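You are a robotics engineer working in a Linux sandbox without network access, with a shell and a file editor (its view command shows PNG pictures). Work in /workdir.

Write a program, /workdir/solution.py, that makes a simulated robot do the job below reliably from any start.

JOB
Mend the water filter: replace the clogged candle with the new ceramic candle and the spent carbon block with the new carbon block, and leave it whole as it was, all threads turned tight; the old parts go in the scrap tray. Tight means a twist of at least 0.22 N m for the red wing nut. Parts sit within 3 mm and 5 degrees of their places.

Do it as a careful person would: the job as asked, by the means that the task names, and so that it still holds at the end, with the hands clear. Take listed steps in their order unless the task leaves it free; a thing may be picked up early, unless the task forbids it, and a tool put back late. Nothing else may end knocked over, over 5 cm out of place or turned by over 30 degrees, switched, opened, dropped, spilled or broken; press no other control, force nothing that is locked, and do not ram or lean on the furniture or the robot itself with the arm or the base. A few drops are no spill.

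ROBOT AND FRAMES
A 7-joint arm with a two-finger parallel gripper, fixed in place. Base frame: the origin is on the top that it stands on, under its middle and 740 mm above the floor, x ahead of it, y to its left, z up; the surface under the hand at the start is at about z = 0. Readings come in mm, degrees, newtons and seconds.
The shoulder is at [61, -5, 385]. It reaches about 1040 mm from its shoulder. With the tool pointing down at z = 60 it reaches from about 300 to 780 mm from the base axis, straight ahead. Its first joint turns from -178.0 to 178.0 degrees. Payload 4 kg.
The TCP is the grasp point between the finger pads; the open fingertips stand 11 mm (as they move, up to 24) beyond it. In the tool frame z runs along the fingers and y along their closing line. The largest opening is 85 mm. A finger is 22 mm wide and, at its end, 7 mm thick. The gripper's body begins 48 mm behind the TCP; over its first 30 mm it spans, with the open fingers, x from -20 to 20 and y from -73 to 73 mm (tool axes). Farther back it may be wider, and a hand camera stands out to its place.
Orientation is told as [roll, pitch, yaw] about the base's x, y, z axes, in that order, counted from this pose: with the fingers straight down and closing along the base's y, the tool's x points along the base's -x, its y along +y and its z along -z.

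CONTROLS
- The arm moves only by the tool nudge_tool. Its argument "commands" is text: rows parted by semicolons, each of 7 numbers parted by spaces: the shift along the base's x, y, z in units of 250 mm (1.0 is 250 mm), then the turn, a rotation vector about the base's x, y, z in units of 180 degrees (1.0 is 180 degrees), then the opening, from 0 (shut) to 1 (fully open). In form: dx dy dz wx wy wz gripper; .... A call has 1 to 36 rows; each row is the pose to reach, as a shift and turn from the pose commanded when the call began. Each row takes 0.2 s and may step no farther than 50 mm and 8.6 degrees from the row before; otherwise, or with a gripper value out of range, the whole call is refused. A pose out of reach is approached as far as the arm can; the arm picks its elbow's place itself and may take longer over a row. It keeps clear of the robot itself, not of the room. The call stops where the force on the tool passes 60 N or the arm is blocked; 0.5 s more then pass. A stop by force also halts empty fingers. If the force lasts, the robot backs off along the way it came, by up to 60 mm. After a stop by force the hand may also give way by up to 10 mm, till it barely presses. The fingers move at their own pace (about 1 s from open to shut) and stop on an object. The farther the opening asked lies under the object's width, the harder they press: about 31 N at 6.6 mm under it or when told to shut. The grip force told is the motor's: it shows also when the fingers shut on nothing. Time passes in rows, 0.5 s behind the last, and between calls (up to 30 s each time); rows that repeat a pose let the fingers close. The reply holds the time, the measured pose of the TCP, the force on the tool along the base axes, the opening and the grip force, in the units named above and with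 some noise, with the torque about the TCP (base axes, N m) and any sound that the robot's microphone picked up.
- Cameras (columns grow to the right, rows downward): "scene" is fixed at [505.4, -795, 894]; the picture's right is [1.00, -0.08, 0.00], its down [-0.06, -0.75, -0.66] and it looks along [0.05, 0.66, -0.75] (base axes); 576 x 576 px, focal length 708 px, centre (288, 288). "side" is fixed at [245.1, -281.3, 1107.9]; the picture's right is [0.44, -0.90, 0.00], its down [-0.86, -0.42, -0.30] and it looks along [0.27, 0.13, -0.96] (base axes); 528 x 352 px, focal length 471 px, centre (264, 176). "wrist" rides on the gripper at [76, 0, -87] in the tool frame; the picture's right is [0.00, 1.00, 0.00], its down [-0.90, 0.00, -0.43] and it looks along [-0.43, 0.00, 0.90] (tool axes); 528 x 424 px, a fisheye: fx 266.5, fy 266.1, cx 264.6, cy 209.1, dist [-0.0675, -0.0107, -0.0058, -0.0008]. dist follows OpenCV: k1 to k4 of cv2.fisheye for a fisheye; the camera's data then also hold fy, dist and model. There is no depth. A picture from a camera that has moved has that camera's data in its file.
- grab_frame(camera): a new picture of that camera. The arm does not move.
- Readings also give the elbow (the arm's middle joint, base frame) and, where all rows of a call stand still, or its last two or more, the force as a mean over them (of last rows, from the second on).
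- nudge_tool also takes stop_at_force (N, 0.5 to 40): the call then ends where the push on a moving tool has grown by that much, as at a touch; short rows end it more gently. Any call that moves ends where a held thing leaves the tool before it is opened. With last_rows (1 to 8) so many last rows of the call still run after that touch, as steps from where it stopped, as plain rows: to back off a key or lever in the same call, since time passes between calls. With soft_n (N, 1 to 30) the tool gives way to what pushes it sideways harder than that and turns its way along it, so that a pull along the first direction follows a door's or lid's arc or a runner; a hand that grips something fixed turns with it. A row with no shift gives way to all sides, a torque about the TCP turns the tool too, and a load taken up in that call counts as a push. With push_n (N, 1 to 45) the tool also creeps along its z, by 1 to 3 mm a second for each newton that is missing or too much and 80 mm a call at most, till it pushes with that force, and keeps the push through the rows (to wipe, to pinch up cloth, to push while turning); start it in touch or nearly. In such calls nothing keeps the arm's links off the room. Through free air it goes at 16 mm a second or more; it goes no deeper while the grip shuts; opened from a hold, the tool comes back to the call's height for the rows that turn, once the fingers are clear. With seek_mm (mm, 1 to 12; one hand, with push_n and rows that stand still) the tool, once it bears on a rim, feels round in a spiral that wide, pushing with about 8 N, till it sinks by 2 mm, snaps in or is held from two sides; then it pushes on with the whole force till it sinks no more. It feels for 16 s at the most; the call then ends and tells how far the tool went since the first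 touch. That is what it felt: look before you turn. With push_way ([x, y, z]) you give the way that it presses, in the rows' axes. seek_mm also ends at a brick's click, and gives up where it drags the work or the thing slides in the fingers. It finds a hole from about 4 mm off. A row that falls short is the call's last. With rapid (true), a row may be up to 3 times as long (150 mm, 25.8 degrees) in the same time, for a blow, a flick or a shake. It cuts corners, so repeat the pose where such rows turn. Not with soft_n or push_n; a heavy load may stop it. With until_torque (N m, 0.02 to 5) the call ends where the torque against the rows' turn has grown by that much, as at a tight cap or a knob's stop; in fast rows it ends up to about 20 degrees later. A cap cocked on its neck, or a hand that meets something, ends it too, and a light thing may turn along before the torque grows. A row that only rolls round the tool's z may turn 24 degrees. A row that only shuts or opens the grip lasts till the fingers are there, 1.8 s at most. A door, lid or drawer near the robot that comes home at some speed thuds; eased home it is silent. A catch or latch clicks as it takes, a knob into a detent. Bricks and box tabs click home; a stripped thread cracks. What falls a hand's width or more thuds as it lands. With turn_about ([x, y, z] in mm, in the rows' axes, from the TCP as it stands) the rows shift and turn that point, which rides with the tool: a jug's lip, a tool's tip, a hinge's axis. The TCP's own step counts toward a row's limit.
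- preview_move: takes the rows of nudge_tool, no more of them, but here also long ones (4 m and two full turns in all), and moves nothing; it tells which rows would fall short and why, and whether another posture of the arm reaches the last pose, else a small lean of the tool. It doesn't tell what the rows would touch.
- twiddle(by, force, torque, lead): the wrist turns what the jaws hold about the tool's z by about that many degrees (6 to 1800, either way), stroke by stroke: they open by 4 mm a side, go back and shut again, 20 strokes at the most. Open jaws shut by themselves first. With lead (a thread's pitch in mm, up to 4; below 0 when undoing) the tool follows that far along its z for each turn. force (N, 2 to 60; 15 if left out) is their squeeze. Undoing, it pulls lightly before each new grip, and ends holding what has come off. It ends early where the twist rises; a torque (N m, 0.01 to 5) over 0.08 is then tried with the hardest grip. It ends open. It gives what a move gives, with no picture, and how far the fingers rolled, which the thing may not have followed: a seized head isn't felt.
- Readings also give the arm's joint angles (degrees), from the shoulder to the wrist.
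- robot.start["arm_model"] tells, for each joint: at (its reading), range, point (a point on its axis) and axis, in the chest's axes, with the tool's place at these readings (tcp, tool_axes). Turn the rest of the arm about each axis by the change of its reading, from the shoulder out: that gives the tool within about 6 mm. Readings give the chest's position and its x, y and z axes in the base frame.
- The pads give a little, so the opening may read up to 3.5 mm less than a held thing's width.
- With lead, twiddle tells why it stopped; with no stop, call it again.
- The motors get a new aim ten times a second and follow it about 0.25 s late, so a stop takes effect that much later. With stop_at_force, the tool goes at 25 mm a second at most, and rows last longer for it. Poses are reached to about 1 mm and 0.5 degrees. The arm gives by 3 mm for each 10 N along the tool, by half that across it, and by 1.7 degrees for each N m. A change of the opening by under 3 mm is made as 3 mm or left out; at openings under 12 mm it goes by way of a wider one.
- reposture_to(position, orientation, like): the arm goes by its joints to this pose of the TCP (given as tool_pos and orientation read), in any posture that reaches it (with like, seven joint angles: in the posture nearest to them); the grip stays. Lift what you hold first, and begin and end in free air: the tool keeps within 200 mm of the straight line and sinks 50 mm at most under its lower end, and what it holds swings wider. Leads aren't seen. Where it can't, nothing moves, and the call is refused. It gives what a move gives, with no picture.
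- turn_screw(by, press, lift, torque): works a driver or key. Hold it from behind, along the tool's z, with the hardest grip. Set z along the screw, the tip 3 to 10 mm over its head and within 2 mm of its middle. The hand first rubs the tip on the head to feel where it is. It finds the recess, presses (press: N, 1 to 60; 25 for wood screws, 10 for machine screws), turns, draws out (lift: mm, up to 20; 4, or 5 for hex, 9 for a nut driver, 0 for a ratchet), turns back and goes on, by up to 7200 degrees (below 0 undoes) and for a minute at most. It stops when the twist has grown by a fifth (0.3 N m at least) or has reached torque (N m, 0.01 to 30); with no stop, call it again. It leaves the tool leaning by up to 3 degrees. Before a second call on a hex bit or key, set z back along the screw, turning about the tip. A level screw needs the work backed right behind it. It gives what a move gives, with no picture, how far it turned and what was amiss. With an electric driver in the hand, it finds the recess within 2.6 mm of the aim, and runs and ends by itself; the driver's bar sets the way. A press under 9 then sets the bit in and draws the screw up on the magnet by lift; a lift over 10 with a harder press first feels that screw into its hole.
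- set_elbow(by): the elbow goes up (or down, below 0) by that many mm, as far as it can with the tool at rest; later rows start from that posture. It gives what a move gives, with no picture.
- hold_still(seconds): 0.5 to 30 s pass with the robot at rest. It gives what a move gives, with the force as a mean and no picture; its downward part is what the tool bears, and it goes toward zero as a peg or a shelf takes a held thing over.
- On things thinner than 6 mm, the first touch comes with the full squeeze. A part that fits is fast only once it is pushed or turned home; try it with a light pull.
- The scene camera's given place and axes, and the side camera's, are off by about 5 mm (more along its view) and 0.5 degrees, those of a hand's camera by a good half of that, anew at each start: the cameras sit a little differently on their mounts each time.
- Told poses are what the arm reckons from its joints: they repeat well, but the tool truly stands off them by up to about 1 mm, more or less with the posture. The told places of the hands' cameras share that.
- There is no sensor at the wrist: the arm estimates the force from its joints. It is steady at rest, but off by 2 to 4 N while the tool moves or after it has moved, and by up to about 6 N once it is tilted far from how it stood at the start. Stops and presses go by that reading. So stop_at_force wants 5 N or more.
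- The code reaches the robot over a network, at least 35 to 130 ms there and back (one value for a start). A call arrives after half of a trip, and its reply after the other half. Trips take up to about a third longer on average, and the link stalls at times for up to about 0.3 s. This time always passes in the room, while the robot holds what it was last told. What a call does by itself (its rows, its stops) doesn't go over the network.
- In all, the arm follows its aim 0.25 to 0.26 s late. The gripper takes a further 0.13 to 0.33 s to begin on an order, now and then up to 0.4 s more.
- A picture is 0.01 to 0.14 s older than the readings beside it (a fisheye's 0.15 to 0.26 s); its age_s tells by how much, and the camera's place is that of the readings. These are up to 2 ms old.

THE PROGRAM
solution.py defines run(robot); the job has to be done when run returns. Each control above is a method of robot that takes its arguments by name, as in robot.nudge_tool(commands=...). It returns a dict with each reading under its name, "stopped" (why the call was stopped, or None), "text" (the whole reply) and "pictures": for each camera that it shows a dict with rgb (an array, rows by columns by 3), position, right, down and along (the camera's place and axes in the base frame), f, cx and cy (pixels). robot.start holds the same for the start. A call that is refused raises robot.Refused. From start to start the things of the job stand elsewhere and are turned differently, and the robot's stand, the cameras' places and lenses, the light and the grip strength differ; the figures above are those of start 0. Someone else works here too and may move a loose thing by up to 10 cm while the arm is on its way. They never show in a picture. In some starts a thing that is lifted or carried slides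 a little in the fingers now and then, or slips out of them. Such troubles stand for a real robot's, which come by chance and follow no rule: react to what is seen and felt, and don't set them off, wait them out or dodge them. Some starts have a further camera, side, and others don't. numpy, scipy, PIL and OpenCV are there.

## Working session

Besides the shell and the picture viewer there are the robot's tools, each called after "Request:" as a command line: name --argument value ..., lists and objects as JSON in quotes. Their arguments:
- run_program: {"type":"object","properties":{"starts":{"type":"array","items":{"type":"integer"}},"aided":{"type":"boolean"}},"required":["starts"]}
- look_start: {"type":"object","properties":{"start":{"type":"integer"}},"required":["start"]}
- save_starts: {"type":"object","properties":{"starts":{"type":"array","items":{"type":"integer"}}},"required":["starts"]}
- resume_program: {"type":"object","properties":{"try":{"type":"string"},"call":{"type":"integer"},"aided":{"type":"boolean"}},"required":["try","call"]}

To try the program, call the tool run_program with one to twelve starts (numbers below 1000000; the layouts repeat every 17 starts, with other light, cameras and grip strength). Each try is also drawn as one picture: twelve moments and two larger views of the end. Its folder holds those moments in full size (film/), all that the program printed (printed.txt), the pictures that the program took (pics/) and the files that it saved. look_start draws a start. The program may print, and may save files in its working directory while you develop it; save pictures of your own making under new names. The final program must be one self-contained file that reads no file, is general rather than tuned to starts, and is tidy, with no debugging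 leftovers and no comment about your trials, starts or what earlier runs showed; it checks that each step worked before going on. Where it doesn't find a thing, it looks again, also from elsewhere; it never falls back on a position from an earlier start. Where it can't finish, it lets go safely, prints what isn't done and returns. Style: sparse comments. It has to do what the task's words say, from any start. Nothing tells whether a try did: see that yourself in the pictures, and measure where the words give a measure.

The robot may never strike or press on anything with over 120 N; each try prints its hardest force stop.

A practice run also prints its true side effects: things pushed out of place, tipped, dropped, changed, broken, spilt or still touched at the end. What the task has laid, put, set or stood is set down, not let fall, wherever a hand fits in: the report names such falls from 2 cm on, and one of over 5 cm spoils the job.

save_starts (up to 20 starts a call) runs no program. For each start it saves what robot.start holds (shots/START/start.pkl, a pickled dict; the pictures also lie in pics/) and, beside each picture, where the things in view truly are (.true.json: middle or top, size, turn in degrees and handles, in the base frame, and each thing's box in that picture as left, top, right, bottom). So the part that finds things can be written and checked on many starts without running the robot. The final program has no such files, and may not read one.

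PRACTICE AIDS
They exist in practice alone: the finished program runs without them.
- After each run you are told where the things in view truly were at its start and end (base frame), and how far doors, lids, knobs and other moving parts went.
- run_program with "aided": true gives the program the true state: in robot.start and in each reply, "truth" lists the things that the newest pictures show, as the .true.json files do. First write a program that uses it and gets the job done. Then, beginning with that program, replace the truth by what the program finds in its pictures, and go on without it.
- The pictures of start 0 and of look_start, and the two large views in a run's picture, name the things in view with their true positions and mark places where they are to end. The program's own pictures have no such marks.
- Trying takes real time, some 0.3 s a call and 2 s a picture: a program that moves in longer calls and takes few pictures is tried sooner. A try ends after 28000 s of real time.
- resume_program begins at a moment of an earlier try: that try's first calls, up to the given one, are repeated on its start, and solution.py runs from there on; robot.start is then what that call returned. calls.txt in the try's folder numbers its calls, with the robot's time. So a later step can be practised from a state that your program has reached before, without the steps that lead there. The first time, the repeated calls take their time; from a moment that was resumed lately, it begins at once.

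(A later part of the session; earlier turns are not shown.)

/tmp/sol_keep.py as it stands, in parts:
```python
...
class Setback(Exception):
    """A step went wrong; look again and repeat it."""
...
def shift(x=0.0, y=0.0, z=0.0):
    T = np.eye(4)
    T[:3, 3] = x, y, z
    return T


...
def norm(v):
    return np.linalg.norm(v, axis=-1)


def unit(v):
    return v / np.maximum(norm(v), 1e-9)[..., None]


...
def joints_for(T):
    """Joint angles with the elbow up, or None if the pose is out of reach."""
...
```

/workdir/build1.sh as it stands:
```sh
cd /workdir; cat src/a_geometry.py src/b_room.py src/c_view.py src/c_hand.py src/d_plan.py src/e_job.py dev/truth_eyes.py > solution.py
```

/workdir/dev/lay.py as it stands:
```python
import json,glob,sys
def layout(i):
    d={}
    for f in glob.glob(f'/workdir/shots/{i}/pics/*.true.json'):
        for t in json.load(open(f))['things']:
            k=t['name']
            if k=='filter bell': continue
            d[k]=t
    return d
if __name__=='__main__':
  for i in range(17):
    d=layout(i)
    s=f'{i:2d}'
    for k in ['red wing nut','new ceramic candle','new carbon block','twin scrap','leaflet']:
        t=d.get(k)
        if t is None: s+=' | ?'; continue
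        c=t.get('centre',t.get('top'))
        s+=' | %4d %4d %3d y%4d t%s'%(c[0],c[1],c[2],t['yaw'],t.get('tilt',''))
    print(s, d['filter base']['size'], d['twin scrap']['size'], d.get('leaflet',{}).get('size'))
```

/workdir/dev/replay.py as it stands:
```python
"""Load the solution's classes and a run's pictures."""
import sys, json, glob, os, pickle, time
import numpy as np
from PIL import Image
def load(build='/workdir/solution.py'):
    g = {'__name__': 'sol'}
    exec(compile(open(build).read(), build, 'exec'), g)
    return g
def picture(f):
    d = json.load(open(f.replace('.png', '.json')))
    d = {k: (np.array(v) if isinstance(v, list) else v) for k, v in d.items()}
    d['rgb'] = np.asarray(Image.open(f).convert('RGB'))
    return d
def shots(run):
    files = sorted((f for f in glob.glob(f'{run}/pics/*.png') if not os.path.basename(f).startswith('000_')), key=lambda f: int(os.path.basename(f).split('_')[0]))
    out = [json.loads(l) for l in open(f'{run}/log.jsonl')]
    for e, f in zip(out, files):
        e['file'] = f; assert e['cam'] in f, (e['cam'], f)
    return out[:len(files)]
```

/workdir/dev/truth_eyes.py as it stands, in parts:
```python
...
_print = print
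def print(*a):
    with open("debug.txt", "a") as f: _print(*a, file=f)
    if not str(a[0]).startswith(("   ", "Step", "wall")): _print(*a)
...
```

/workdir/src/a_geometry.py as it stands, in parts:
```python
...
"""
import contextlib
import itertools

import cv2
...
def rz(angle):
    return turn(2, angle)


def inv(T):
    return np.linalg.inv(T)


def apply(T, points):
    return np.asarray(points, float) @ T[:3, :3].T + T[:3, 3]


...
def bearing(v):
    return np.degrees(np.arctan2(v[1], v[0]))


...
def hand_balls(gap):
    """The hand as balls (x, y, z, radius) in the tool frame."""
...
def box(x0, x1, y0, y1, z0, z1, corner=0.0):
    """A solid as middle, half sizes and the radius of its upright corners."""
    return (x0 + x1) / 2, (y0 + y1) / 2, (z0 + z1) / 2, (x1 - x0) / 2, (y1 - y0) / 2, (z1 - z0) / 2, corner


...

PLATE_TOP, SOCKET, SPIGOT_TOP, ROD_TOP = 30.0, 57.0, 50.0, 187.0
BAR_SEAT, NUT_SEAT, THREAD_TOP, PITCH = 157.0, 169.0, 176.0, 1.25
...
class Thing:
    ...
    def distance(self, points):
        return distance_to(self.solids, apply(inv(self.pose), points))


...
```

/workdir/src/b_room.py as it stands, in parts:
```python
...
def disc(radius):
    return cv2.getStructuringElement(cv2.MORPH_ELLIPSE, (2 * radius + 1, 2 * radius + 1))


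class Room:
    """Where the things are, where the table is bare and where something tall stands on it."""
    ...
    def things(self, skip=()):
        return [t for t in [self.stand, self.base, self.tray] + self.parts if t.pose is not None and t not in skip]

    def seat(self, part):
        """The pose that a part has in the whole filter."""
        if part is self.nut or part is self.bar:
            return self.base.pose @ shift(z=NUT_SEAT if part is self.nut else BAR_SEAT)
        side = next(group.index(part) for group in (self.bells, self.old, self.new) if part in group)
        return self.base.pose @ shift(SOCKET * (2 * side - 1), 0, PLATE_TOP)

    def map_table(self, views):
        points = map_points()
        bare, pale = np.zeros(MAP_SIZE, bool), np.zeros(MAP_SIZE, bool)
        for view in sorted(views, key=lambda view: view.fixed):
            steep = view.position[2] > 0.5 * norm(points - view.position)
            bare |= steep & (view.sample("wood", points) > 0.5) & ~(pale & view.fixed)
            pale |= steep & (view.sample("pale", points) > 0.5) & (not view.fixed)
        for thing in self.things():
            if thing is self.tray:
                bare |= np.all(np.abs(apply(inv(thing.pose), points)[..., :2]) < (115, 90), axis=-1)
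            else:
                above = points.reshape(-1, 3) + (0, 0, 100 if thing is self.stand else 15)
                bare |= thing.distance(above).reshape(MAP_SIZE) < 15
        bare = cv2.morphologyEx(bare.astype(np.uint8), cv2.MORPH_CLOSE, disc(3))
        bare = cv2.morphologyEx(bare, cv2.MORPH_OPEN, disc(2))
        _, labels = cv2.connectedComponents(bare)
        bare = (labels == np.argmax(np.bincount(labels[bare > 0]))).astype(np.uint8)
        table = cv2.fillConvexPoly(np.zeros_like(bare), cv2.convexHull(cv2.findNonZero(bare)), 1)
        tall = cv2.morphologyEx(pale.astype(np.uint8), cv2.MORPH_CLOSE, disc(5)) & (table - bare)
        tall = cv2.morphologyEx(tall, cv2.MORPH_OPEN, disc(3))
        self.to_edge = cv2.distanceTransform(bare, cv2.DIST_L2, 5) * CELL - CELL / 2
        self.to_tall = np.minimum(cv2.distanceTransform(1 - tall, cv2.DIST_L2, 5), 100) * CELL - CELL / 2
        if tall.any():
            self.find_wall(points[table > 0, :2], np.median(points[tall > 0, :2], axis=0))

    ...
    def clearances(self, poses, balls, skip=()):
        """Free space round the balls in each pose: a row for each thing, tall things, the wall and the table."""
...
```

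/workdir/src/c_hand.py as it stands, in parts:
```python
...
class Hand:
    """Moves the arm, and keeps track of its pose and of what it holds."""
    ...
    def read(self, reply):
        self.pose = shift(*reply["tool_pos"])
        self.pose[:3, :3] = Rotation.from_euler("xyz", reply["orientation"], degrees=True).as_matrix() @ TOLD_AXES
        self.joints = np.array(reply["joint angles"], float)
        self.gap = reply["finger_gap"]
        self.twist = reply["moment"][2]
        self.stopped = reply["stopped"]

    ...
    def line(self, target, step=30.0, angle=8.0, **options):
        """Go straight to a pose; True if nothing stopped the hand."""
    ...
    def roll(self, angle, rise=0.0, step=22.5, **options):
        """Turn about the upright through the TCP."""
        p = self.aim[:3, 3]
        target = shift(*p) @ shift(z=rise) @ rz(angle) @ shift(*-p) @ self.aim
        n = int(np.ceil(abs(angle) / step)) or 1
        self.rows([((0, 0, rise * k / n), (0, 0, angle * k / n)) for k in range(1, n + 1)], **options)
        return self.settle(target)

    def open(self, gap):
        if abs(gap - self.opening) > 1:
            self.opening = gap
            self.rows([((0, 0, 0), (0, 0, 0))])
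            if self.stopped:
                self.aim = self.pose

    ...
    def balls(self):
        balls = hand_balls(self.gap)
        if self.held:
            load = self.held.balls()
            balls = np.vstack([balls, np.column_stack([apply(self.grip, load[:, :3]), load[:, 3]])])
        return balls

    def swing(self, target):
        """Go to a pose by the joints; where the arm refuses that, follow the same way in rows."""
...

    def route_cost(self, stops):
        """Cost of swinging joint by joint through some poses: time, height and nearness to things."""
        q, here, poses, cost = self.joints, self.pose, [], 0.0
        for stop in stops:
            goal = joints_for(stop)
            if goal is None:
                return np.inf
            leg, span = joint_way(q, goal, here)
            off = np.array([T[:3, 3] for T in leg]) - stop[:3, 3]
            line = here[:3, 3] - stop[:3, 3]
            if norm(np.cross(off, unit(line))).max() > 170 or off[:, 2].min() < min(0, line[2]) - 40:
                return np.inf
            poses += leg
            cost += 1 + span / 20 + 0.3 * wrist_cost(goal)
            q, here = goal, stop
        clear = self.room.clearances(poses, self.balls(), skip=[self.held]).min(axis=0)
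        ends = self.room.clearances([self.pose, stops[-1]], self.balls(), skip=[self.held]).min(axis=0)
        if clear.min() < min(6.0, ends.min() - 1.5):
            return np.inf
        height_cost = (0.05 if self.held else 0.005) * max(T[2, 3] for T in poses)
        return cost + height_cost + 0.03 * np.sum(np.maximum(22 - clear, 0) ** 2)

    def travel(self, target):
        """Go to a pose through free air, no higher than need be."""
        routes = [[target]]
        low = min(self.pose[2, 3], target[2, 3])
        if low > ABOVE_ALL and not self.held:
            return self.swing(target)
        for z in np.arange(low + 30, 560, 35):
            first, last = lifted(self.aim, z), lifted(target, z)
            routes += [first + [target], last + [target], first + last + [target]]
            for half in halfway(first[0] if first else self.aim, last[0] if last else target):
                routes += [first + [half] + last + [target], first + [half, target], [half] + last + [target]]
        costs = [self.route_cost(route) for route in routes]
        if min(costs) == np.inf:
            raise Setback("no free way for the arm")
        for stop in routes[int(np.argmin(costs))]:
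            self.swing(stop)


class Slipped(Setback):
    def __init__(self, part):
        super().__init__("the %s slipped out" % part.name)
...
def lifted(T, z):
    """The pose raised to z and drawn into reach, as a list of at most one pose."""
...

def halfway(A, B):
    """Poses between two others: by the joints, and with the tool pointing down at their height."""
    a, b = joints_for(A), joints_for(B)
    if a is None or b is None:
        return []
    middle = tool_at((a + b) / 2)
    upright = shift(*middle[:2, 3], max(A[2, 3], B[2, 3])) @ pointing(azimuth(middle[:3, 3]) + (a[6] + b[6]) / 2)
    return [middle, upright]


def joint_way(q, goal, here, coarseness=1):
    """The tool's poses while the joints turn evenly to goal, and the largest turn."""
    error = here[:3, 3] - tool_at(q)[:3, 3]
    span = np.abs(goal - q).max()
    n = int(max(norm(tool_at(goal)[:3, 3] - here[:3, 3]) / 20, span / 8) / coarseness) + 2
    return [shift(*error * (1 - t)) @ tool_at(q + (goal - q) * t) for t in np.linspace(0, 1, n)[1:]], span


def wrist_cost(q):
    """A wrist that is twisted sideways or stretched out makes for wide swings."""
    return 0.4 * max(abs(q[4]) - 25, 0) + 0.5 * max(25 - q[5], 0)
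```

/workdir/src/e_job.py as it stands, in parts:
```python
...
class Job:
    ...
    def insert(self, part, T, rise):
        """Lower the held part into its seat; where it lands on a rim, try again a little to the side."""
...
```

```bash
cd /workdir; cat > /tmp/dbg.py <<'EOF'
src=open('/workdir/dev/fake.py').read()
pre,post=src.split("for n in [int(a)")
exec(pre)
_t=Hand.travel
def travel(s,target):
    try: _t(s,target)
    except Setback:
        _print('target',target[:3,3].round(),joints_for(target).round(),'from',s.pose[:3,3].round(), s.joints.round())
        names=[t.name for t in s.room.things([s.held])]+['tall','wall','table']
        for z in (170,240,310,380):
            first,last=lifted(s.aim,z),lifted(target,z)
            q,here=s.joints,s.pose
            for stop in first+last+[target]:
                g=joints_for(stop); leg,span=joint_way(q,g,here); c=s.room.clearances(leg,s.balls(),[s.held]).min(axis=1)
                off=np.array([T[:3,3] for T in leg])-stop[:3,3]; line=here[:3,3]-stop[:3,3]
                _print(z,stop[:3,3].round(),g.round(),names[c.argmin()],c.min().round(1),norm(np.cross(off,unit(line))).max().round(),(off[:,2].min()-min(0,line[2])).round()); q,here=g,stop
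        sys.exit()
Hand.travel=travel
sys.argv=['x','30']
exec("for n in [int(a)"+post)
EOF
python3 /tmp/dbg.py | tail -13
```

```text
target [306. 103. 141.] [ 13.  30.   0. 136. -25.  21. -37.] from [ 647. -407.  144.] [-31.  67.   0.  42.   9.  66. 118.]
170 [ 647. -407.  170.] [-31.  65.   0.  41.   9.  69. 118.] spent carbon block 31.2 0.0 13.0
170 [306. 103. 170.] [ 13.  25.   0. 134. -19.  28. -43.] tall -19.1 138.0 -8.0
170 [306. 103. 141.] [ 13.  30.   0. 136. -25.  21. -37.] tall 16.4 1.0 0.0
240 [ 647. -407.  240.] [-31.  62.   0.  34.   9.  78. 120.] spent carbon block 36.5 2.0 19.0
240 [306. 103. 240.] [ 13.  13.   0. 129. -13.  43. -51.] tall -9.6 133.0 -0.0
240 [306. 103. 141.] [ 13.  30.   0. 136. -25.  21. -37.] tall 10.3 8.0 0.0
310 [ 647. -407.  310.] [-31.  62.   0.  22.   9.  91. 122.] spent carbon block 35.1 8.0 18.0
310 [306. 103. 310.] [ 13.   5.   0. 122. -10.  58. -55.] tall 33.3 137.0 0.0
310 [306. 103. 141.] [ 13.  30.   0. 136. -25.  21. -37.] tall 0.4 19.0 0.0
380 [ 630. -395.  380.] [-31.  59.   0.  15.   9. 101. 123.] spent carbon block 36.4 15.0 19.0
380 [306. 103. 380.] [ 13.  -0.   0. 113.  -9.  73. -57.] tall 99.3 132.0 0.0
380 [306. 103. 141.] [ 13.  30.   0. 136. -25.  21. -37.] tall -9.1 33.0 0.0
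```

```bash
cd /workdir; python3 - <<'EOF'
p='src/c_hand.py'; s=open(p).read()
old=s[s.index("    def route_cost(self"):s.index("    def travel(")]
new='''    def route_cost(self, stops):
        """Cost of going through some poses: time, height and nearness to things."""
        q, here, poses, cost = self.joints, self.pose, [], 0.0
        for stop in stops:
            goal, line = joints_for(stop), here[:3, 3] - stop[:3, 3]
            if goal is None:
                return np.inf
            if upright_leg(here, stop):
                leg, span = [shift(*line * t) @ stop for t in np.linspace(1, 0, int(norm(line) / 20) + 2)[1:]], norm(line) / 8
                if joints_for(leg[len(leg) // 2]) is None:
                    return np.inf
            else:
                leg, span = joint_way(q, goal, here)
            off = np.array([T[:3, 3] for T in leg]) - stop[:3, 3]
            if norm(np.cross(off, unit(line))).max() > 170 or off[:, 2].min() < min(0, line[2]) - 40:
                return np.inf
            poses += leg
            cost += 1 + span / 20 + 0.3 * wrist_cost(goal)
            q, here = goal, stop
        clear = self.room.clearances(poses, self.balls(), skip=[self.held]).min(axis=0)
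        ends = self.room.clearances([self.pose, stops[-1]], self.balls(), skip=[self.held]).min(axis=0)
        if clear.min() < min(6.0, ends.min() - 1.5):
            return np.inf
        height_cost = (0.05 if self.held else 0.005) * max(T[2, 3] for T in poses)
        return cost + height_cost + 0.03 * np.sum(np.maximum(22 - clear, 0) ** 2)

'''
s=s.replace(old,new)
s=s.replace('''        for stop in routes[int(np.argmin(costs))]:
            self.swing(stop)
''','''        for stop in routes[int(np.argmin(costs))]:
            if not upright_leg(self.pose, stop):
                self.swing(stop)
            elif not self.line(stop):
                raise Setback("the arm was stopped on its way")
''')
s=s.replace('''def halfway(''','''def upright_leg(A, B):
    """Whether the way from one pose to the other is a steep, straight line."""
    d = B[:3, 3] - A[:3, 3]
    return np.abs(A[:3, :3] - B[:3, :3]).max() < 0.03 and norm(d[:2]) < abs(d[2]) + 10


def halfway(''')
open(p,'w').write(s)
EOF
sh build1.sh; (python3 dev/fake.py 20 21 22 23 25 26 27 7 > /tmp/f1.txt 2>&1 &) ; python3 dev/fake.py 28 29 30 32 33 1 2 0 14 > /tmp/f2.txt 2>&1; sleep 5; cat /tmp/f1.txt /tmp/f2.txt | grep -E "==|Stop|Setb|sim|wall|Error" | tr '\n' ' ' | sed 's/== /\n/g' | cut -c1-170
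```

```text
layout 20 wall [-7.1000e-01 -7.1000e-01  7.7403e+02]    sim 433 s, cpu 13 s 
layout 21 wall [-7.1000e-01 -7.1000e-01  7.7403e+02]    sim 427 s, cpu 14 s 
layout 22 wall [-6.6000e-01 -7.5000e-01  7.8218e+02] Stopped: the nut does not get tight. Not done: tighten the wing nut.    sim 728 s, cpu 13 s 
layout 23 wall [-7.0000e-01 -7.2000e-01  7.6755e+02] Stopped: the nut does not get tight. Not done: tighten the wing nut.    sim 721 s, cpu 14 s 
layout 25 wall [ -0.71  -0.71 667.96]    sim 429 s, cpu 14 s 
layout 26 wall [-6.8000e-01 -7.3000e-01  7.5954e+02]    sim 425 s, cpu 14 s 
layout 27 wall [  0.71   0.71 271.98] Stopped: the nut does not get tight. Not done: tighten the wing nut.    sim 847 s, cpu 17 s 
layout 7 wall [ -0.71  -0.71 675.04]    sim 462 s, cpu 17 s 
layout 28 wall [-7.1000e-01 -7.1000e-01  7.2453e+02] Stopped: the nut does not get tight. Not done: tighten the wing nut.    sim 729 s, cpu 13 s 
layout 29 wall [ -0.71  -0.71 675.04]    sim 424 s, cpu 14 s 
layout 30 wall [ -0.71  -0.71 682.11] Stopped: the nut does not get tight. Not done: tighten the wing nut.    sim 753 s, cpu 14 s 
layout 32 wall [ -1.  -0. 715.]    sim 421 s, cpu 14 s 
layout 33 wall [  0.71  -0.71 568.97] Stopped: the nut does not get tight. Not done: tighten the wing nut.    sim 765 s, cpu 15 s 
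layout 1 wall [-7.1000e-01 -7.1000e-01  7.2453e+02] Stopped: the nut does not get tight. Not done: tighten the wing nut.    sim 727 s, cpu 14 s 
layout 2 wall [-7.1000e-01 -7.1000e-01  7.1746e+02]    sim 427 s, cpu 14 s 
layout 0 wall [-6.6000e-01 -7.5000e-01  7.1817e+02] Stopped: the nut does not get tight. Not done: tighten the wing nut.    sim 770 s, cpu 15 s 
layout 14 wall [-7.1000e-01 -7.1000e-01  7.1746e+02]    sim 425 s, cpu 14 s 
```

```bash
cd /workdir; cat > dev/sheet.py <<'EOF'
"""sheet.py run idx... : contact sheet of logged pictures"""
import sys; sys.path.insert(0,'/workdir/dev')
from replay import *
from PIL import ImageDraw
def sheet(ims, labels, cols=5, w=396, out='/tmp/a.png'):
    h=int(w*ims[0].size[1]/ims[0].size[0])
    W=Image.new('RGB',(w*cols,h*((len(ims)+cols-1)//cols)))
    for i,(im,l) in enumerate(zip(ims,labels)):
        im=im.resize((w,h),Image.LANCZOS); ImageDraw.Draw(im).text((3,3),l,fill=(255,255,0)); W.paste(im,(w*(i%cols),h*(i//cols)))
    W.save(out)
if __name__=='__main__':
    S=shots(sys.argv[1])
    if len(sys.argv)==2: print([(i,e['tag']) for i,e in enumerate(S) if e['tag']!='tighten'])
    else:
        idx=[int(a) for a in sys.argv[2:]]
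        sheet([Image.open(S[i]['file']).convert('RGB') for i in idx],['%d %s'%(i,S[i]['tag']) for i in idx])
EOF
python3 dev/sheet.py runs/019_start21 | cut -c1-1900; python3 dev/sheet.py runs/019_start21 10 13 15 16 17 18 19 20 21 22 28 29 30 31 32 33 34 35 36 37
```

```text
[(0, 'survey'), (1, 'survey'), (2, 'survey'), (3, 'survey'), (4, 'survey'), (5, 'calib'), (6, 'calib'), (7, 'calib'), (8, 'calib'), (9, 'calib'), (10, 'held wing nut'), (11, 'held wing nut'), (12, 'check wing nut'), (13, 'check clamp bar'), (14, 'check clamp bar'), (15, 'held clamp bar'), (16, 'held clamp bar'), (17, 'check clamp bar'), (18, "check candle's bell"), (19, "check candle's bell"), (20, "held candle's bell"), (21, "held candle's bell"), (22, "check candle's bell"), (23, "check carbon block's bell"), (24, "check carbon block's bell"), (25, "held carbon block's bell"), (26, "held carbon block's bell"), (27, "check carbon block's bell"), (28, 'check clogged candle'), (29, 'check clogged candle'), (30, 'held clogged candle'), (31, 'held clogged candle'), (32, 'check clogged candle'), (33, 'check new candle'), (34, 'check new candle'), (35, 'held new candle'), (36, 'held new candle'), (37, 'check new candle'), (38, 'check spent carbon block'), (39, 'check spent carbon block'), (40, 'held spent carbon block'), (41, 'held spent carbon block'), (42, 'check spent carbon block'), (43, 'check new carbon block'), (44, 'check new carbon block'), (45, 'held new carbon block'), (46, 'held new carbon block'), (47, 'check new carbon block'), (48, "check candle's bell"), (49, "check candle's bell"), (50, "held candle's bell"), (51, "held candle's bell"), (52, "check candle's bell"), (53, "check carbon block's bell"), (54, "check carbon block's bell"), (55, "held carbon block's bell"), (56, "held carbon block's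 bell"), (57, "check carbon block's bell"), (58, 'check clamp bar'), (59, 'check clamp bar'), (60, 'held clamp bar'), (61, 'held clamp bar'), (62, 'check clamp bar'), (63, 'check wing nut'), (64, 'check wing nut'), (65, 'held wing nut'), (66, 'held wing nut'), (67, 'check wing nut'), (85, 'check wing nut'), (86, 'check wing nut')]
```

View /tmp/a.png

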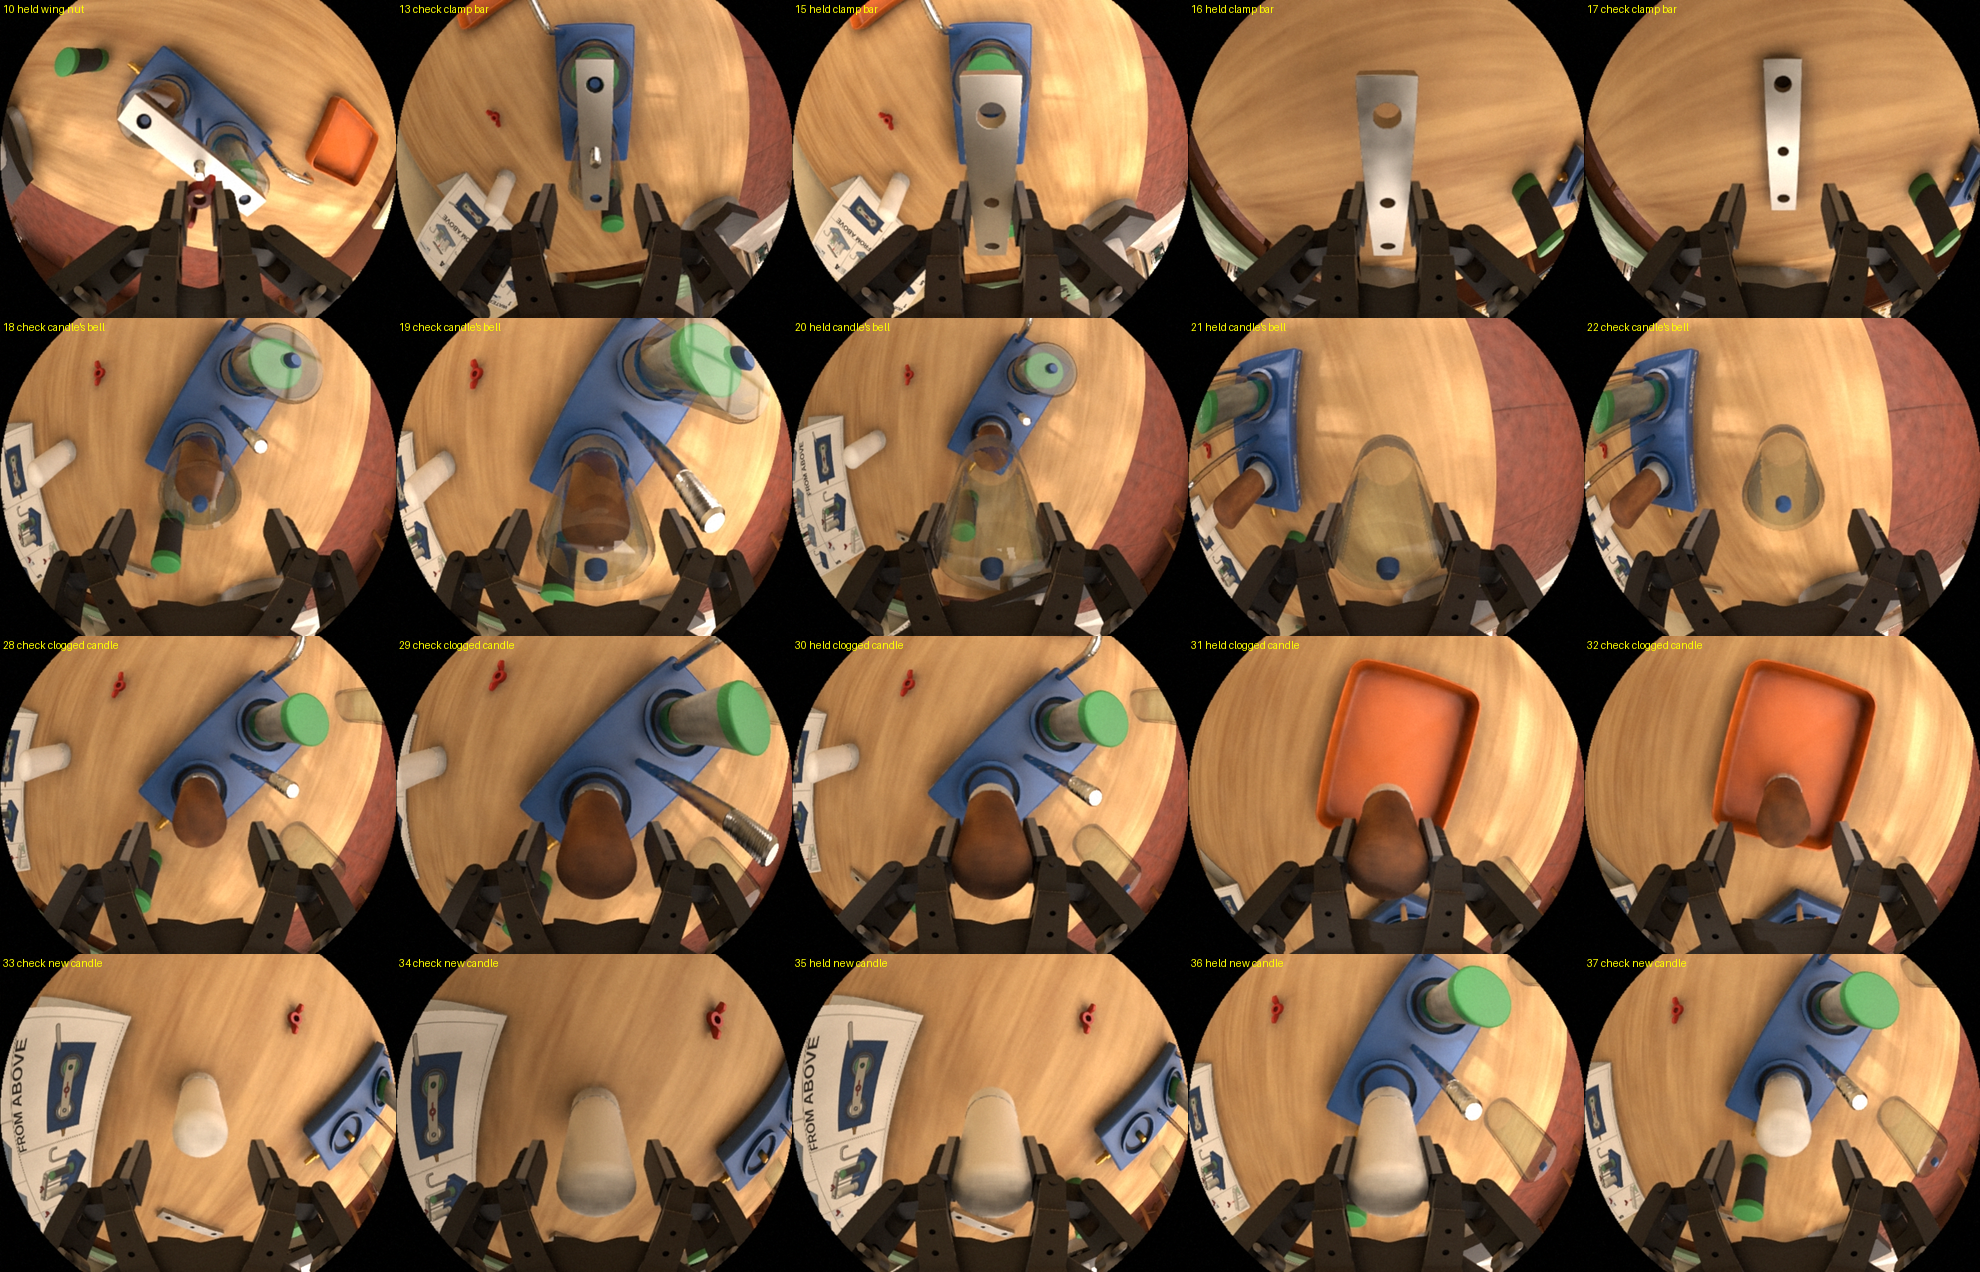

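```bash
cd /workdir; cat > src/c_view.py <<'EOF'


# ---------------------------------------------------------------- pictures

EDGE_WAYS = 12


def ramp(x, low, high):
    return np.clip((x - low) / (high - low), 0, 1)


def blur(image, sigma):
    return cv2.GaussianBlur(image, (0, 0), sigma)


def pick_out(image, at):
    """Values of a picture at any array of pixel places; zero outside it."""
    return map_coordinates(image, [at[..., 1], at[..., 0]], order=1)


def colour_maps(rgb, wood):
    """How much each pixel looks like each material. Colours are told relative to the table's wood."""
    r, g, b = np.moveaxis(blur(rgb, 0.7) + 4, -1, 0)
    red, yellow = np.log(r / g), np.log(g / b)
    if wood is None:
        likely = (red > 0.17) & (red < 0.45) & (yellow > 0.33) & (yellow < 0.6) & (g > 70) & (r < 250)
        wood = [np.median(c[likely]) for c in (red, yellow, g)] if likely.sum() > 500 else [0.26, 0.44, 135.0]
    red, yellow, light = red - wood[0], yellow - wood[1], g / wood[2]
    red = np.where(r > 252, np.maximum(red, np.minimum(0.6 * yellow + 0.08, 0)), red)
    grey = ramp(red, -0.45, -0.35) * ramp(yellow, -0.65, -0.55)
    return wood, {
        "wood": ramp(np.abs(red), 0.11, 0.07) * ramp(np.abs(yellow), 0.15, 0.09) * ramp(light, 0.38, 0.5),
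        "pale": ramp(red + yellow, -0.12, -0.25) * grey * ramp(light, 0.6, 0.8),
        "grey": ramp(red + yellow, -0.08, -0.2) * grey * ramp(light, 0.25, 0.4),
        "dark": ramp(light, 0.55, 0.38) * ramp(red, 0.2, 0.1) * grey,
        "brown": ramp(light, 0.85, 0.65) * ramp(red, 0.02, 0.1) * ramp(red, 0.6, 0.45) * ramp(yellow, -0.25, -0.15),
        "blue": ramp(yellow, -0.45, -0.62) * ramp(red, -0.25, -0.4),
        "green": ramp(red, -0.35, -0.5) * ramp(yellow, -0.4, -0.25),
        "red": ramp(red - 0.6 * yellow, 0.4, 0.6) * ramp(red, 0.3, 0.45),
        "orange": ramp(red, 0.17, 0.3) * ramp(yellow, -0.08, 0.02) * ramp(light, 0.25, 0.35),
        "any": np.ones_like(light)}


def edge_maps(rgb):
    """The strength of edges that run across each of EDGE_WAYS directions."""
    image = blur(rgb, 0.8)
    grey = image.mean(axis=2, keepdims=True)
    image = np.dstack([grey, 1.6 * (image - grey)])
    gain = 160 / (blur(grey[..., 0], 3) + 30)
    gx, gy = (cv2.Scharr(image, -1, dx, 1 - dx, scale=1 / 32) for dx in (1, 0))
    plus, cross = (gx * gx - gy * gy).sum(axis=2), 2 * (gx * gy).sum(axis=2)
    angles = np.linspace(0, 2 * np.pi, EDGE_WAYS, endpoint=False)
    return np.array([gain * np.sqrt(np.maximum(plus * np.cos(a) + cross * np.sin(a), 0)) for a in angles], np.float32)


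def way_of(normals):
    return np.round(np.arctan2(normals[..., 1], normals[..., 0]) * EDGE_WAYS / np.pi).astype(int) % EDGE_WAYS


def firm(edge):
    return ramp(edge, 1.5, 7.0)


class View:
    """A picture with its camera, and the hand's balls in the base frame."""

    def __init__(self, picture, hand, mount=np.eye(4), wood=None):
        self.lens, self.fixed, self.hand = picture, "dist" not in picture, hand
        self.told = shift(*picture["position"])
        axes = np.column_stack([picture["right"], picture["down"], picture["along"]])
        self.told[:3, :3] = Rotation.from_matrix(axes).as_matrix()
        self.mount(mount)
        rgb = np.asarray(picture["rgb"], np.float32)
        self.wood, self.maps = colour_maps(rgb, wood)
        self.edges = edge_maps(rgb)
        self.wide_edges = np.array([blur(cv2.dilate(firm(e), disc(1)), 1.0) for e in self.edges])
        self.lit = np.ones(rgb.shape[:2], np.float32)
        if not self.fixed:
            v, u = np.indices(rgb.shape[:2])
            self.lit *= np.hypot(u - picture["cx"], v - picture["cy"]) < 0.94 * picture["f"]

    def mount(self, offset):
        """Set how far the camera stands off its told pose."""
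        self.camera = self.told @ offset
        self.position = self.camera[:3, 3]

    def project(self, points, nudge=np.eye(4)):
        lens = self.lens
        x, y, z = np.moveaxis(apply(inv(self.camera @ nudge), points), -1, 0)
        if self.fixed:
            scale = 1 / np.maximum(z, 1e-3)
        else:
            r = np.maximum(np.hypot(x, y), 1e-9)
            t = np.minimum(np.arctan2(r, z), 1.35)
            scale = t * np.polyval([*lens["dist"][::-1], 1], t * t) / r
        return np.stack([lens["cx"] + lens["f"] * scale * x, lens["cy"] + lens.get("fy", lens["f"]) * scale * y], axis=-1)

    def sample(self, name, points):
        return pick_out(self.maps[name], self.project(points))

    def sees(self, points, things):
        """Which points lie in the picture, hidden neither by the hand nor by the things."""
        rays, far = unit(self.position - points), norm(self.position - points)
        seen = pick_out(self.lit, self.project(points)) > 0.99
        to_balls = self.hand[:, :3] - points[:, None]
        along = np.clip(np.einsum("nbi,ni->nb", to_balls, rays), 0, None)
        seen &= np.all(norm(to_balls - along[..., None] * rays[:, None]) > self.hand[:, 3], axis=1)
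        steps = np.minimum(np.arange(4.0, 260.0, 6.0), far[:, None])
        way = (points[:, None] + steps[..., None] * rays[:, None]).reshape(-1, 3)
        for thing in things:
            seen &= thing.distance(way).reshape(steps.shape).min(axis=1) > 0.5
        return seen


# ---------------------------------------------------------------- fitting outlines

def nudge(step):
    """A small motion from three shifts and three turns."""
    T = shift(*step[:3])
    T[:3, :3] = Rotation.from_rotvec(step[3:], degrees=True).as_matrix()
    return T


class Outline:
    """The edges that a thing at a pose shows in a view."""

    def __init__(self, view, thing, pose, others):
        edges = thing.edges
        eye = apply(inv(pose), view.position) - edges["point"]
        front = np.einsum("nfi,ni->nf", edges["faces"], eye) > 0
        edges = edges[(front[:, 0] != front[:, 1]) | (edges["marked"] & front[:, 0])]
        edges = edges[view.sees(apply(pose, edges["point"]), others)] if len(edges) else edges
        self.view, self.points, self.tangents, self.colours = view, edges["point"], edges["tangent"], edges["colour"]

    def pixels(self, poses):
        """Places and normals in the picture, for one pose or a stack of them."""
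        axes = np.swapaxes(poses[..., :3, :3], -1, -2)
        points = self.points @ axes + poses[..., None, :3, 3]
        at = self.view.project(points)
        along = unit(self.view.project(points + self.tangents @ axes) - at)
        return at, np.stack([-along[..., 1], along[..., 0]], axis=-1)

    def tint(self, at, normals):
        """How well the colour beside each place suits its edge."""
        suits = np.ones(at.shape[:-1])
        for name in set(self.colours) - {"any"}:
            mine, image = self.colours == name, self.view.maps[name]
            a, b = (pick_out(image, at[..., mine, :] + side * normals[..., mine, :]) for side in (-2.2, 2.2))
            suits[..., mine] = 0.25 + 0.75 * np.maximum(a, b) * (1 - 0.6 * np.minimum(a, b))
        return suits

    def support(self, poses):
        """For each pose, how much of the outline lies on edges of the right colour."""
        at, normals = self.pixels(poses)
        maps = self.view.wide_edges
        u, v = (np.clip(np.round(at[..., k]).astype(int), 0, maps.shape[2 - k] - 1) for k in (0, 1))
        return (maps[way_of(normals), v, u] * self.tint(at, normals)).sum(axis=-1)

    def match(self, pose, reach):
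        """The likeliest edge across each point: its place, its normal and its weight."""
        at, normals = self.pixels(pose)
        steps = np.arange(-2.5 * reach - 1, 2.5 * reach + 1.01, 0.5)
        places = at + steps[:, None, None] * normals
        ways = np.broadcast_to(way_of(normals), places.shape[:2])
        edge = map_coordinates(self.view.edges, [ways, places[..., 1], places[..., 0]], order=1)
        before, here, after = edge[:-2], edge[1:-1], edge[2:]
        weight = (here >= before) * (here > after) * firm(here) * (here / (here + 5)) ** 0.5
        weight = weight * self.tint(places[1:-1], np.broadcast_to(normals, places[1:-1].shape))
        best = np.argmax(weight * np.exp(-0.5 * (steps[1:-1, None] / reach) ** 2), axis=0), np.arange(len(at))
        bend = np.minimum(before[best] - 2 * here[best] + after[best], -1e-6)
        offset = steps[1:-1][best[0]] + np.clip(0.25 * (before[best] - after[best]) / bend, -0.5, 0.5)
        return at + offset[:, None] * normals, normals, weight[best]


def fit(views, thing, pose, others, frame, slack, mount_slack=np.zeros(6), reaches=(3, 2, 1.5, 1.2, 1.2)):
    """Pull a pose onto the edges in the views.

    slack tells how far it may be off in each of the six ways of frame; mount_slack the same for the camera.
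    Returns the pose, the camera's motion and the share of the outline that was found.
    """
    slack = np.concatenate([slack, mount_slack])
    ways, step, share = np.diag(slack)[slack > 0], np.zeros(np.count_nonzero(slack)), 0.0

    def state(step):
        move = step @ ways
        return frame @ nudge(move[:6]) @ inv(frame) @ pose, nudge(move[6:])

    for reach in reaches:
        now, camera = state(step)
        moved = [copy.copy(view) for view in views]
        for view in moved:
            view.mount(inv(view.told) @ view.camera @ camera)
        outlines = [Outline(view, thing, now, others) for view in moved]
        found = [(o, *o.match(now, reach)) for o in outlines if len(o.points)]
        if not found:
            return pose, np.eye(4), 0.0

        def misses(step):
            T, C = state(step)
            return np.concatenate([((o.view.project(apply(T, o.points), inv(camera) @ C) - at) * normals).sum(axis=1)
                                   for o, at, normals, _ in found])

        miss, trust = misses(step), np.concatenate([weight for *_, weight in found])
        J = np.column_stack([(misses(step + 0.01 * d) - miss) / 0.01 for d in np.eye(len(step))])
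        left = miss
        for scale in (reach, 0.6 * reach, 0.5 * reach):
            weight = trust / (1 + (left / scale) ** 2)
            change = -np.linalg.solve(J.T * weight @ J + np.eye(len(step)), J.T * weight @ miss + step)
            left = miss + J @ change
        step = step + change
        share = np.mean(trust * np.exp(-(left / 1.5) ** 2))
    return (*state(step), share)
EOF
python3 - <<'EOF'
p='/workdir/src/a_geometry.py'; s=open(p).read()
s=s.replace("import contextlib\n","import contextlib\nimport copy\n")
s=s.replace('''PLATE_TOP, SOCKET,''','''EDGE = np.dtype([("point", float, 3), ("tangent", float, 3), ("faces", float, (2, 3)), ("marked", bool), ("colour", "U6")])


def circle(radius, z, x=0.0, sides=36):
    a = np.linspace(0, 2 * np.pi, sides, endpoint=False)
    return np.column_stack([x + radius * np.cos(a), radius * np.sin(a), np.full(sides, z)])


def oblong(x, y, z, corner=0.0):
    a = np.radians([[0, 30, 60, 90] if corner else [45]] + np.array([[0], [90], [180], [270]]))
    signs = np.array([[1, 1], [-1, 1], [-1, -1], [1, -1]])[:, None]
    flat = signs * (x - corner, y - corner) + corner * np.stack([np.cos(a), np.sin(a)], axis=-1)
    return np.column_stack([flat.reshape(-1, 2), np.full(a.size, z)])


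def edge_points(a, b, faces, marked, colour, spacing):
    n = max(int(round(norm(b - a) / spacing)), 1)
    return [(a + (b - a) * (k + 0.5) / n, unit(b - a), faces, marked, colour) for k in range(n)]


def loft(rings, colour, marked=(), spacing=4.0):
    """Edge points of a convex shape through some rings, from its foot up; marked rings show as lines."""
    rings = np.array(rings)
    onward = np.roll(rings, -1, axis=1)
    sides = unit(np.cross((onward - rings)[:-1], np.diff(rings, axis=0)))
    ends = np.broadcast_to([0.0, 0.0, 1.0], sides[:1].shape)
    faces, points = np.concatenate([-ends, sides, ends]), []
    for i, j in np.ndindex(rings.shape[:2]):
        points += edge_points(rings[i, j], onward[i, j], faces[i:i + 2, j], i in marked, colour, spacing)
        if i < len(sides):
            points += edge_points(rings[i, j], rings[i + 1, j], sides[i, [j - 1, j]], False, colour, spacing)
    return np.array(points, EDGE)


def lathe(profile, colour, marked=(), x=0.0, sides=36, spacing=4.0):
    return loft([circle(r, z, x, sides) for r, z in profile], colour, marked, spacing)


def line_on(ring, colour, facing=(0.0, 0.0, 1.0), spacing=4.0):
    """Edge points of a closed line on a flat face."""
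    return np.array([p for a, b in zip(ring, np.roll(ring, -1, axis=0))
                     for p in edge_points(a, b, [facing, facing], True, colour, spacing)], EDGE)


PLATE_TOP, SOCKET,''')
open(p,'w').write(s)
EOF
cat > dev/vis.py <<'EOF'
"""Helpers for offline vision work."""
import sys; sys.path.insert(0,'/workdir/dev')
from replay import *
from sheet import sheet
exec(''.join(open('/workdir/src/'+f).read() for f in ('a_geometry.py','b_room.py','c_view.py')))
RUNS=sorted(glob.glob('/workdir/runs/01[79]_start*'))
def balls_of(e):
    b=hand_balls(e['gap']); b=b[b[:,2]>-80] if e['cam']=='wrist' else b
    return np.column_stack([apply(np.array(e['pose']),b[:,:3]),b[:,3]+1.5])
def view_of(e,mount=np.eye(4)):
    return View(picture(e['file']),balls_of(e),mount if e['cam']=='wrist' else np.eye(4))
def truth_of(e,name): return [t for t in e['truth'] if t['name']==name]
def base_truth(S):
    for e in S:
        if truth_of(e,'red wing nut') and truth_of(e,'filter base'):
            return shift(*truth_of(e,'red wing nut')[0]['centre'][:2])@rz(truth_of(e,'filter base')[0]['yaw'])
def overlay(view,items,box=None,s=3,margin=14):
    im=Image.fromarray(np.asarray(view.lens['rgb'])); pts=[]
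    for thing,pose,others in items:
        o=Outline(view,thing,pose,others)
        if len(o.points): pts.append(o.pixels(pose)[0])
    pts=np.vstack(pts) if pts else np.array([[264.,212]])
    if box is None:
        c=(pts.min(0)+pts.max(0))/2; h=(pts.max(0)-pts.min(0)).max()/2+margin; box=[int(v) for v in (c[0]-h,c[1]-h,c[0]+h,c[1]+h)]
    k=640/(box[2]-box[0]); a=np.array(im.crop(box).resize((640,int((box[3]-box[1])*k)),Image.BICUBIC))
    for u,v in (pts-box[:2]+0.5)*k-0.5: cv2.circle(a,(int(round(u)),int(round(v))),1,(0,255,255),-1)
    return Image.fromarray(a)
class Model(Thing):
    def __init__(s,*e): s.edges=np.concatenate(e); s.pose=None
EOF
cat > /tmp/t1.py <<'EOF'
exec(open('/workdir/dev/vis.py').read())
plate=loft([oblong(105,55,0),oblong(105,55,30)],'blue',spacing=5)
bar=[loft([oblong(76,13,157),oblong(76,13,169)],'any',marked=[1],spacing=3)]+[line_on(circle(6.25,169,x,16),'any') for x in(-57,57)]
M=Model(plate,*bar); ims=[]
for r in RUNS[:8]:
    S=shots(r); B=base_truth(S); V=[view_of(e) for e in S if e['tag']=='calib']
    room=Room(); room.base.pose=B
    for p in [room.nut,room.bar]+room.bells+room.old: p.pose=room.seat(p)
    t0=time.time()
    T,C,sh=fit(V,M,B,room.old+[room.nut],B,[3,3,0,0,0,2],[3,3,3,.4,.4,.4],reaches=(7,5,3,2,1.5,1.2,1.2))
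    print(r[-8:],(T[:2,3]-B[:2,3]).round(2),'%.2f'%(bearing(T[:2,0])-bearing(B[:2,0])),C[:3,3].round(2),Rotation.from_matrix(C[:3,:3]).as_rotvec(degrees=True).round(2),'%.2f'%sh,'%.1fs'%(time.time()-t0))
    if len(ims)<6:
        for v in V[:3]: v.mount(C); ims.append(overlay(v,[(M,T,room.old+[room.nut])]))
sheet(ims,['']*6,3,640)
EOF
python3 /tmp/t1.py
```

```text
7_start1 [ 0.21 -0.44] -0.39 [-0.29  3.84 -2.49] [ 0.28 -0.17 -0.11] 0.66 0.2s
_start10 [-0.4   0.38] -0.22 [3.37 1.3  6.53] [0.2  0.41 0.13] 0.69 0.2s
7_start2 [-0.08 -0.75] -0.49 [ 0.31  1.78 -1.96] [0.56 0.01 0.  ] 0.65 0.2s
7_start7 [-0.71 -0.36] -0.28 [-0.07  1.72  2.09] [ 0.44 -0.01  0.04] 0.72 0.2s
_start20 [-0.13  0.46] 0.45 [ 1.59 -1.05  4.27] [ 0.32 -0.01 -0.04] 0.63 0.2s
_start21 [ 0.21 -0.1 ] 0.18 [-1.81  0.4   4.15] [0.45 0.21 0.14] 0.70 0.2s
_start22 [0.42 0.77] -0.35 [ 0.41 -1.97  4.76] [0.19 0.29 0.18] 0.63 0.2s
_start23 [ 0.02 -0.31] -0.20 [ 3.92  2.81 -1.63] [ 0.59  0.13 -0.09] 0.70 0.2s
```

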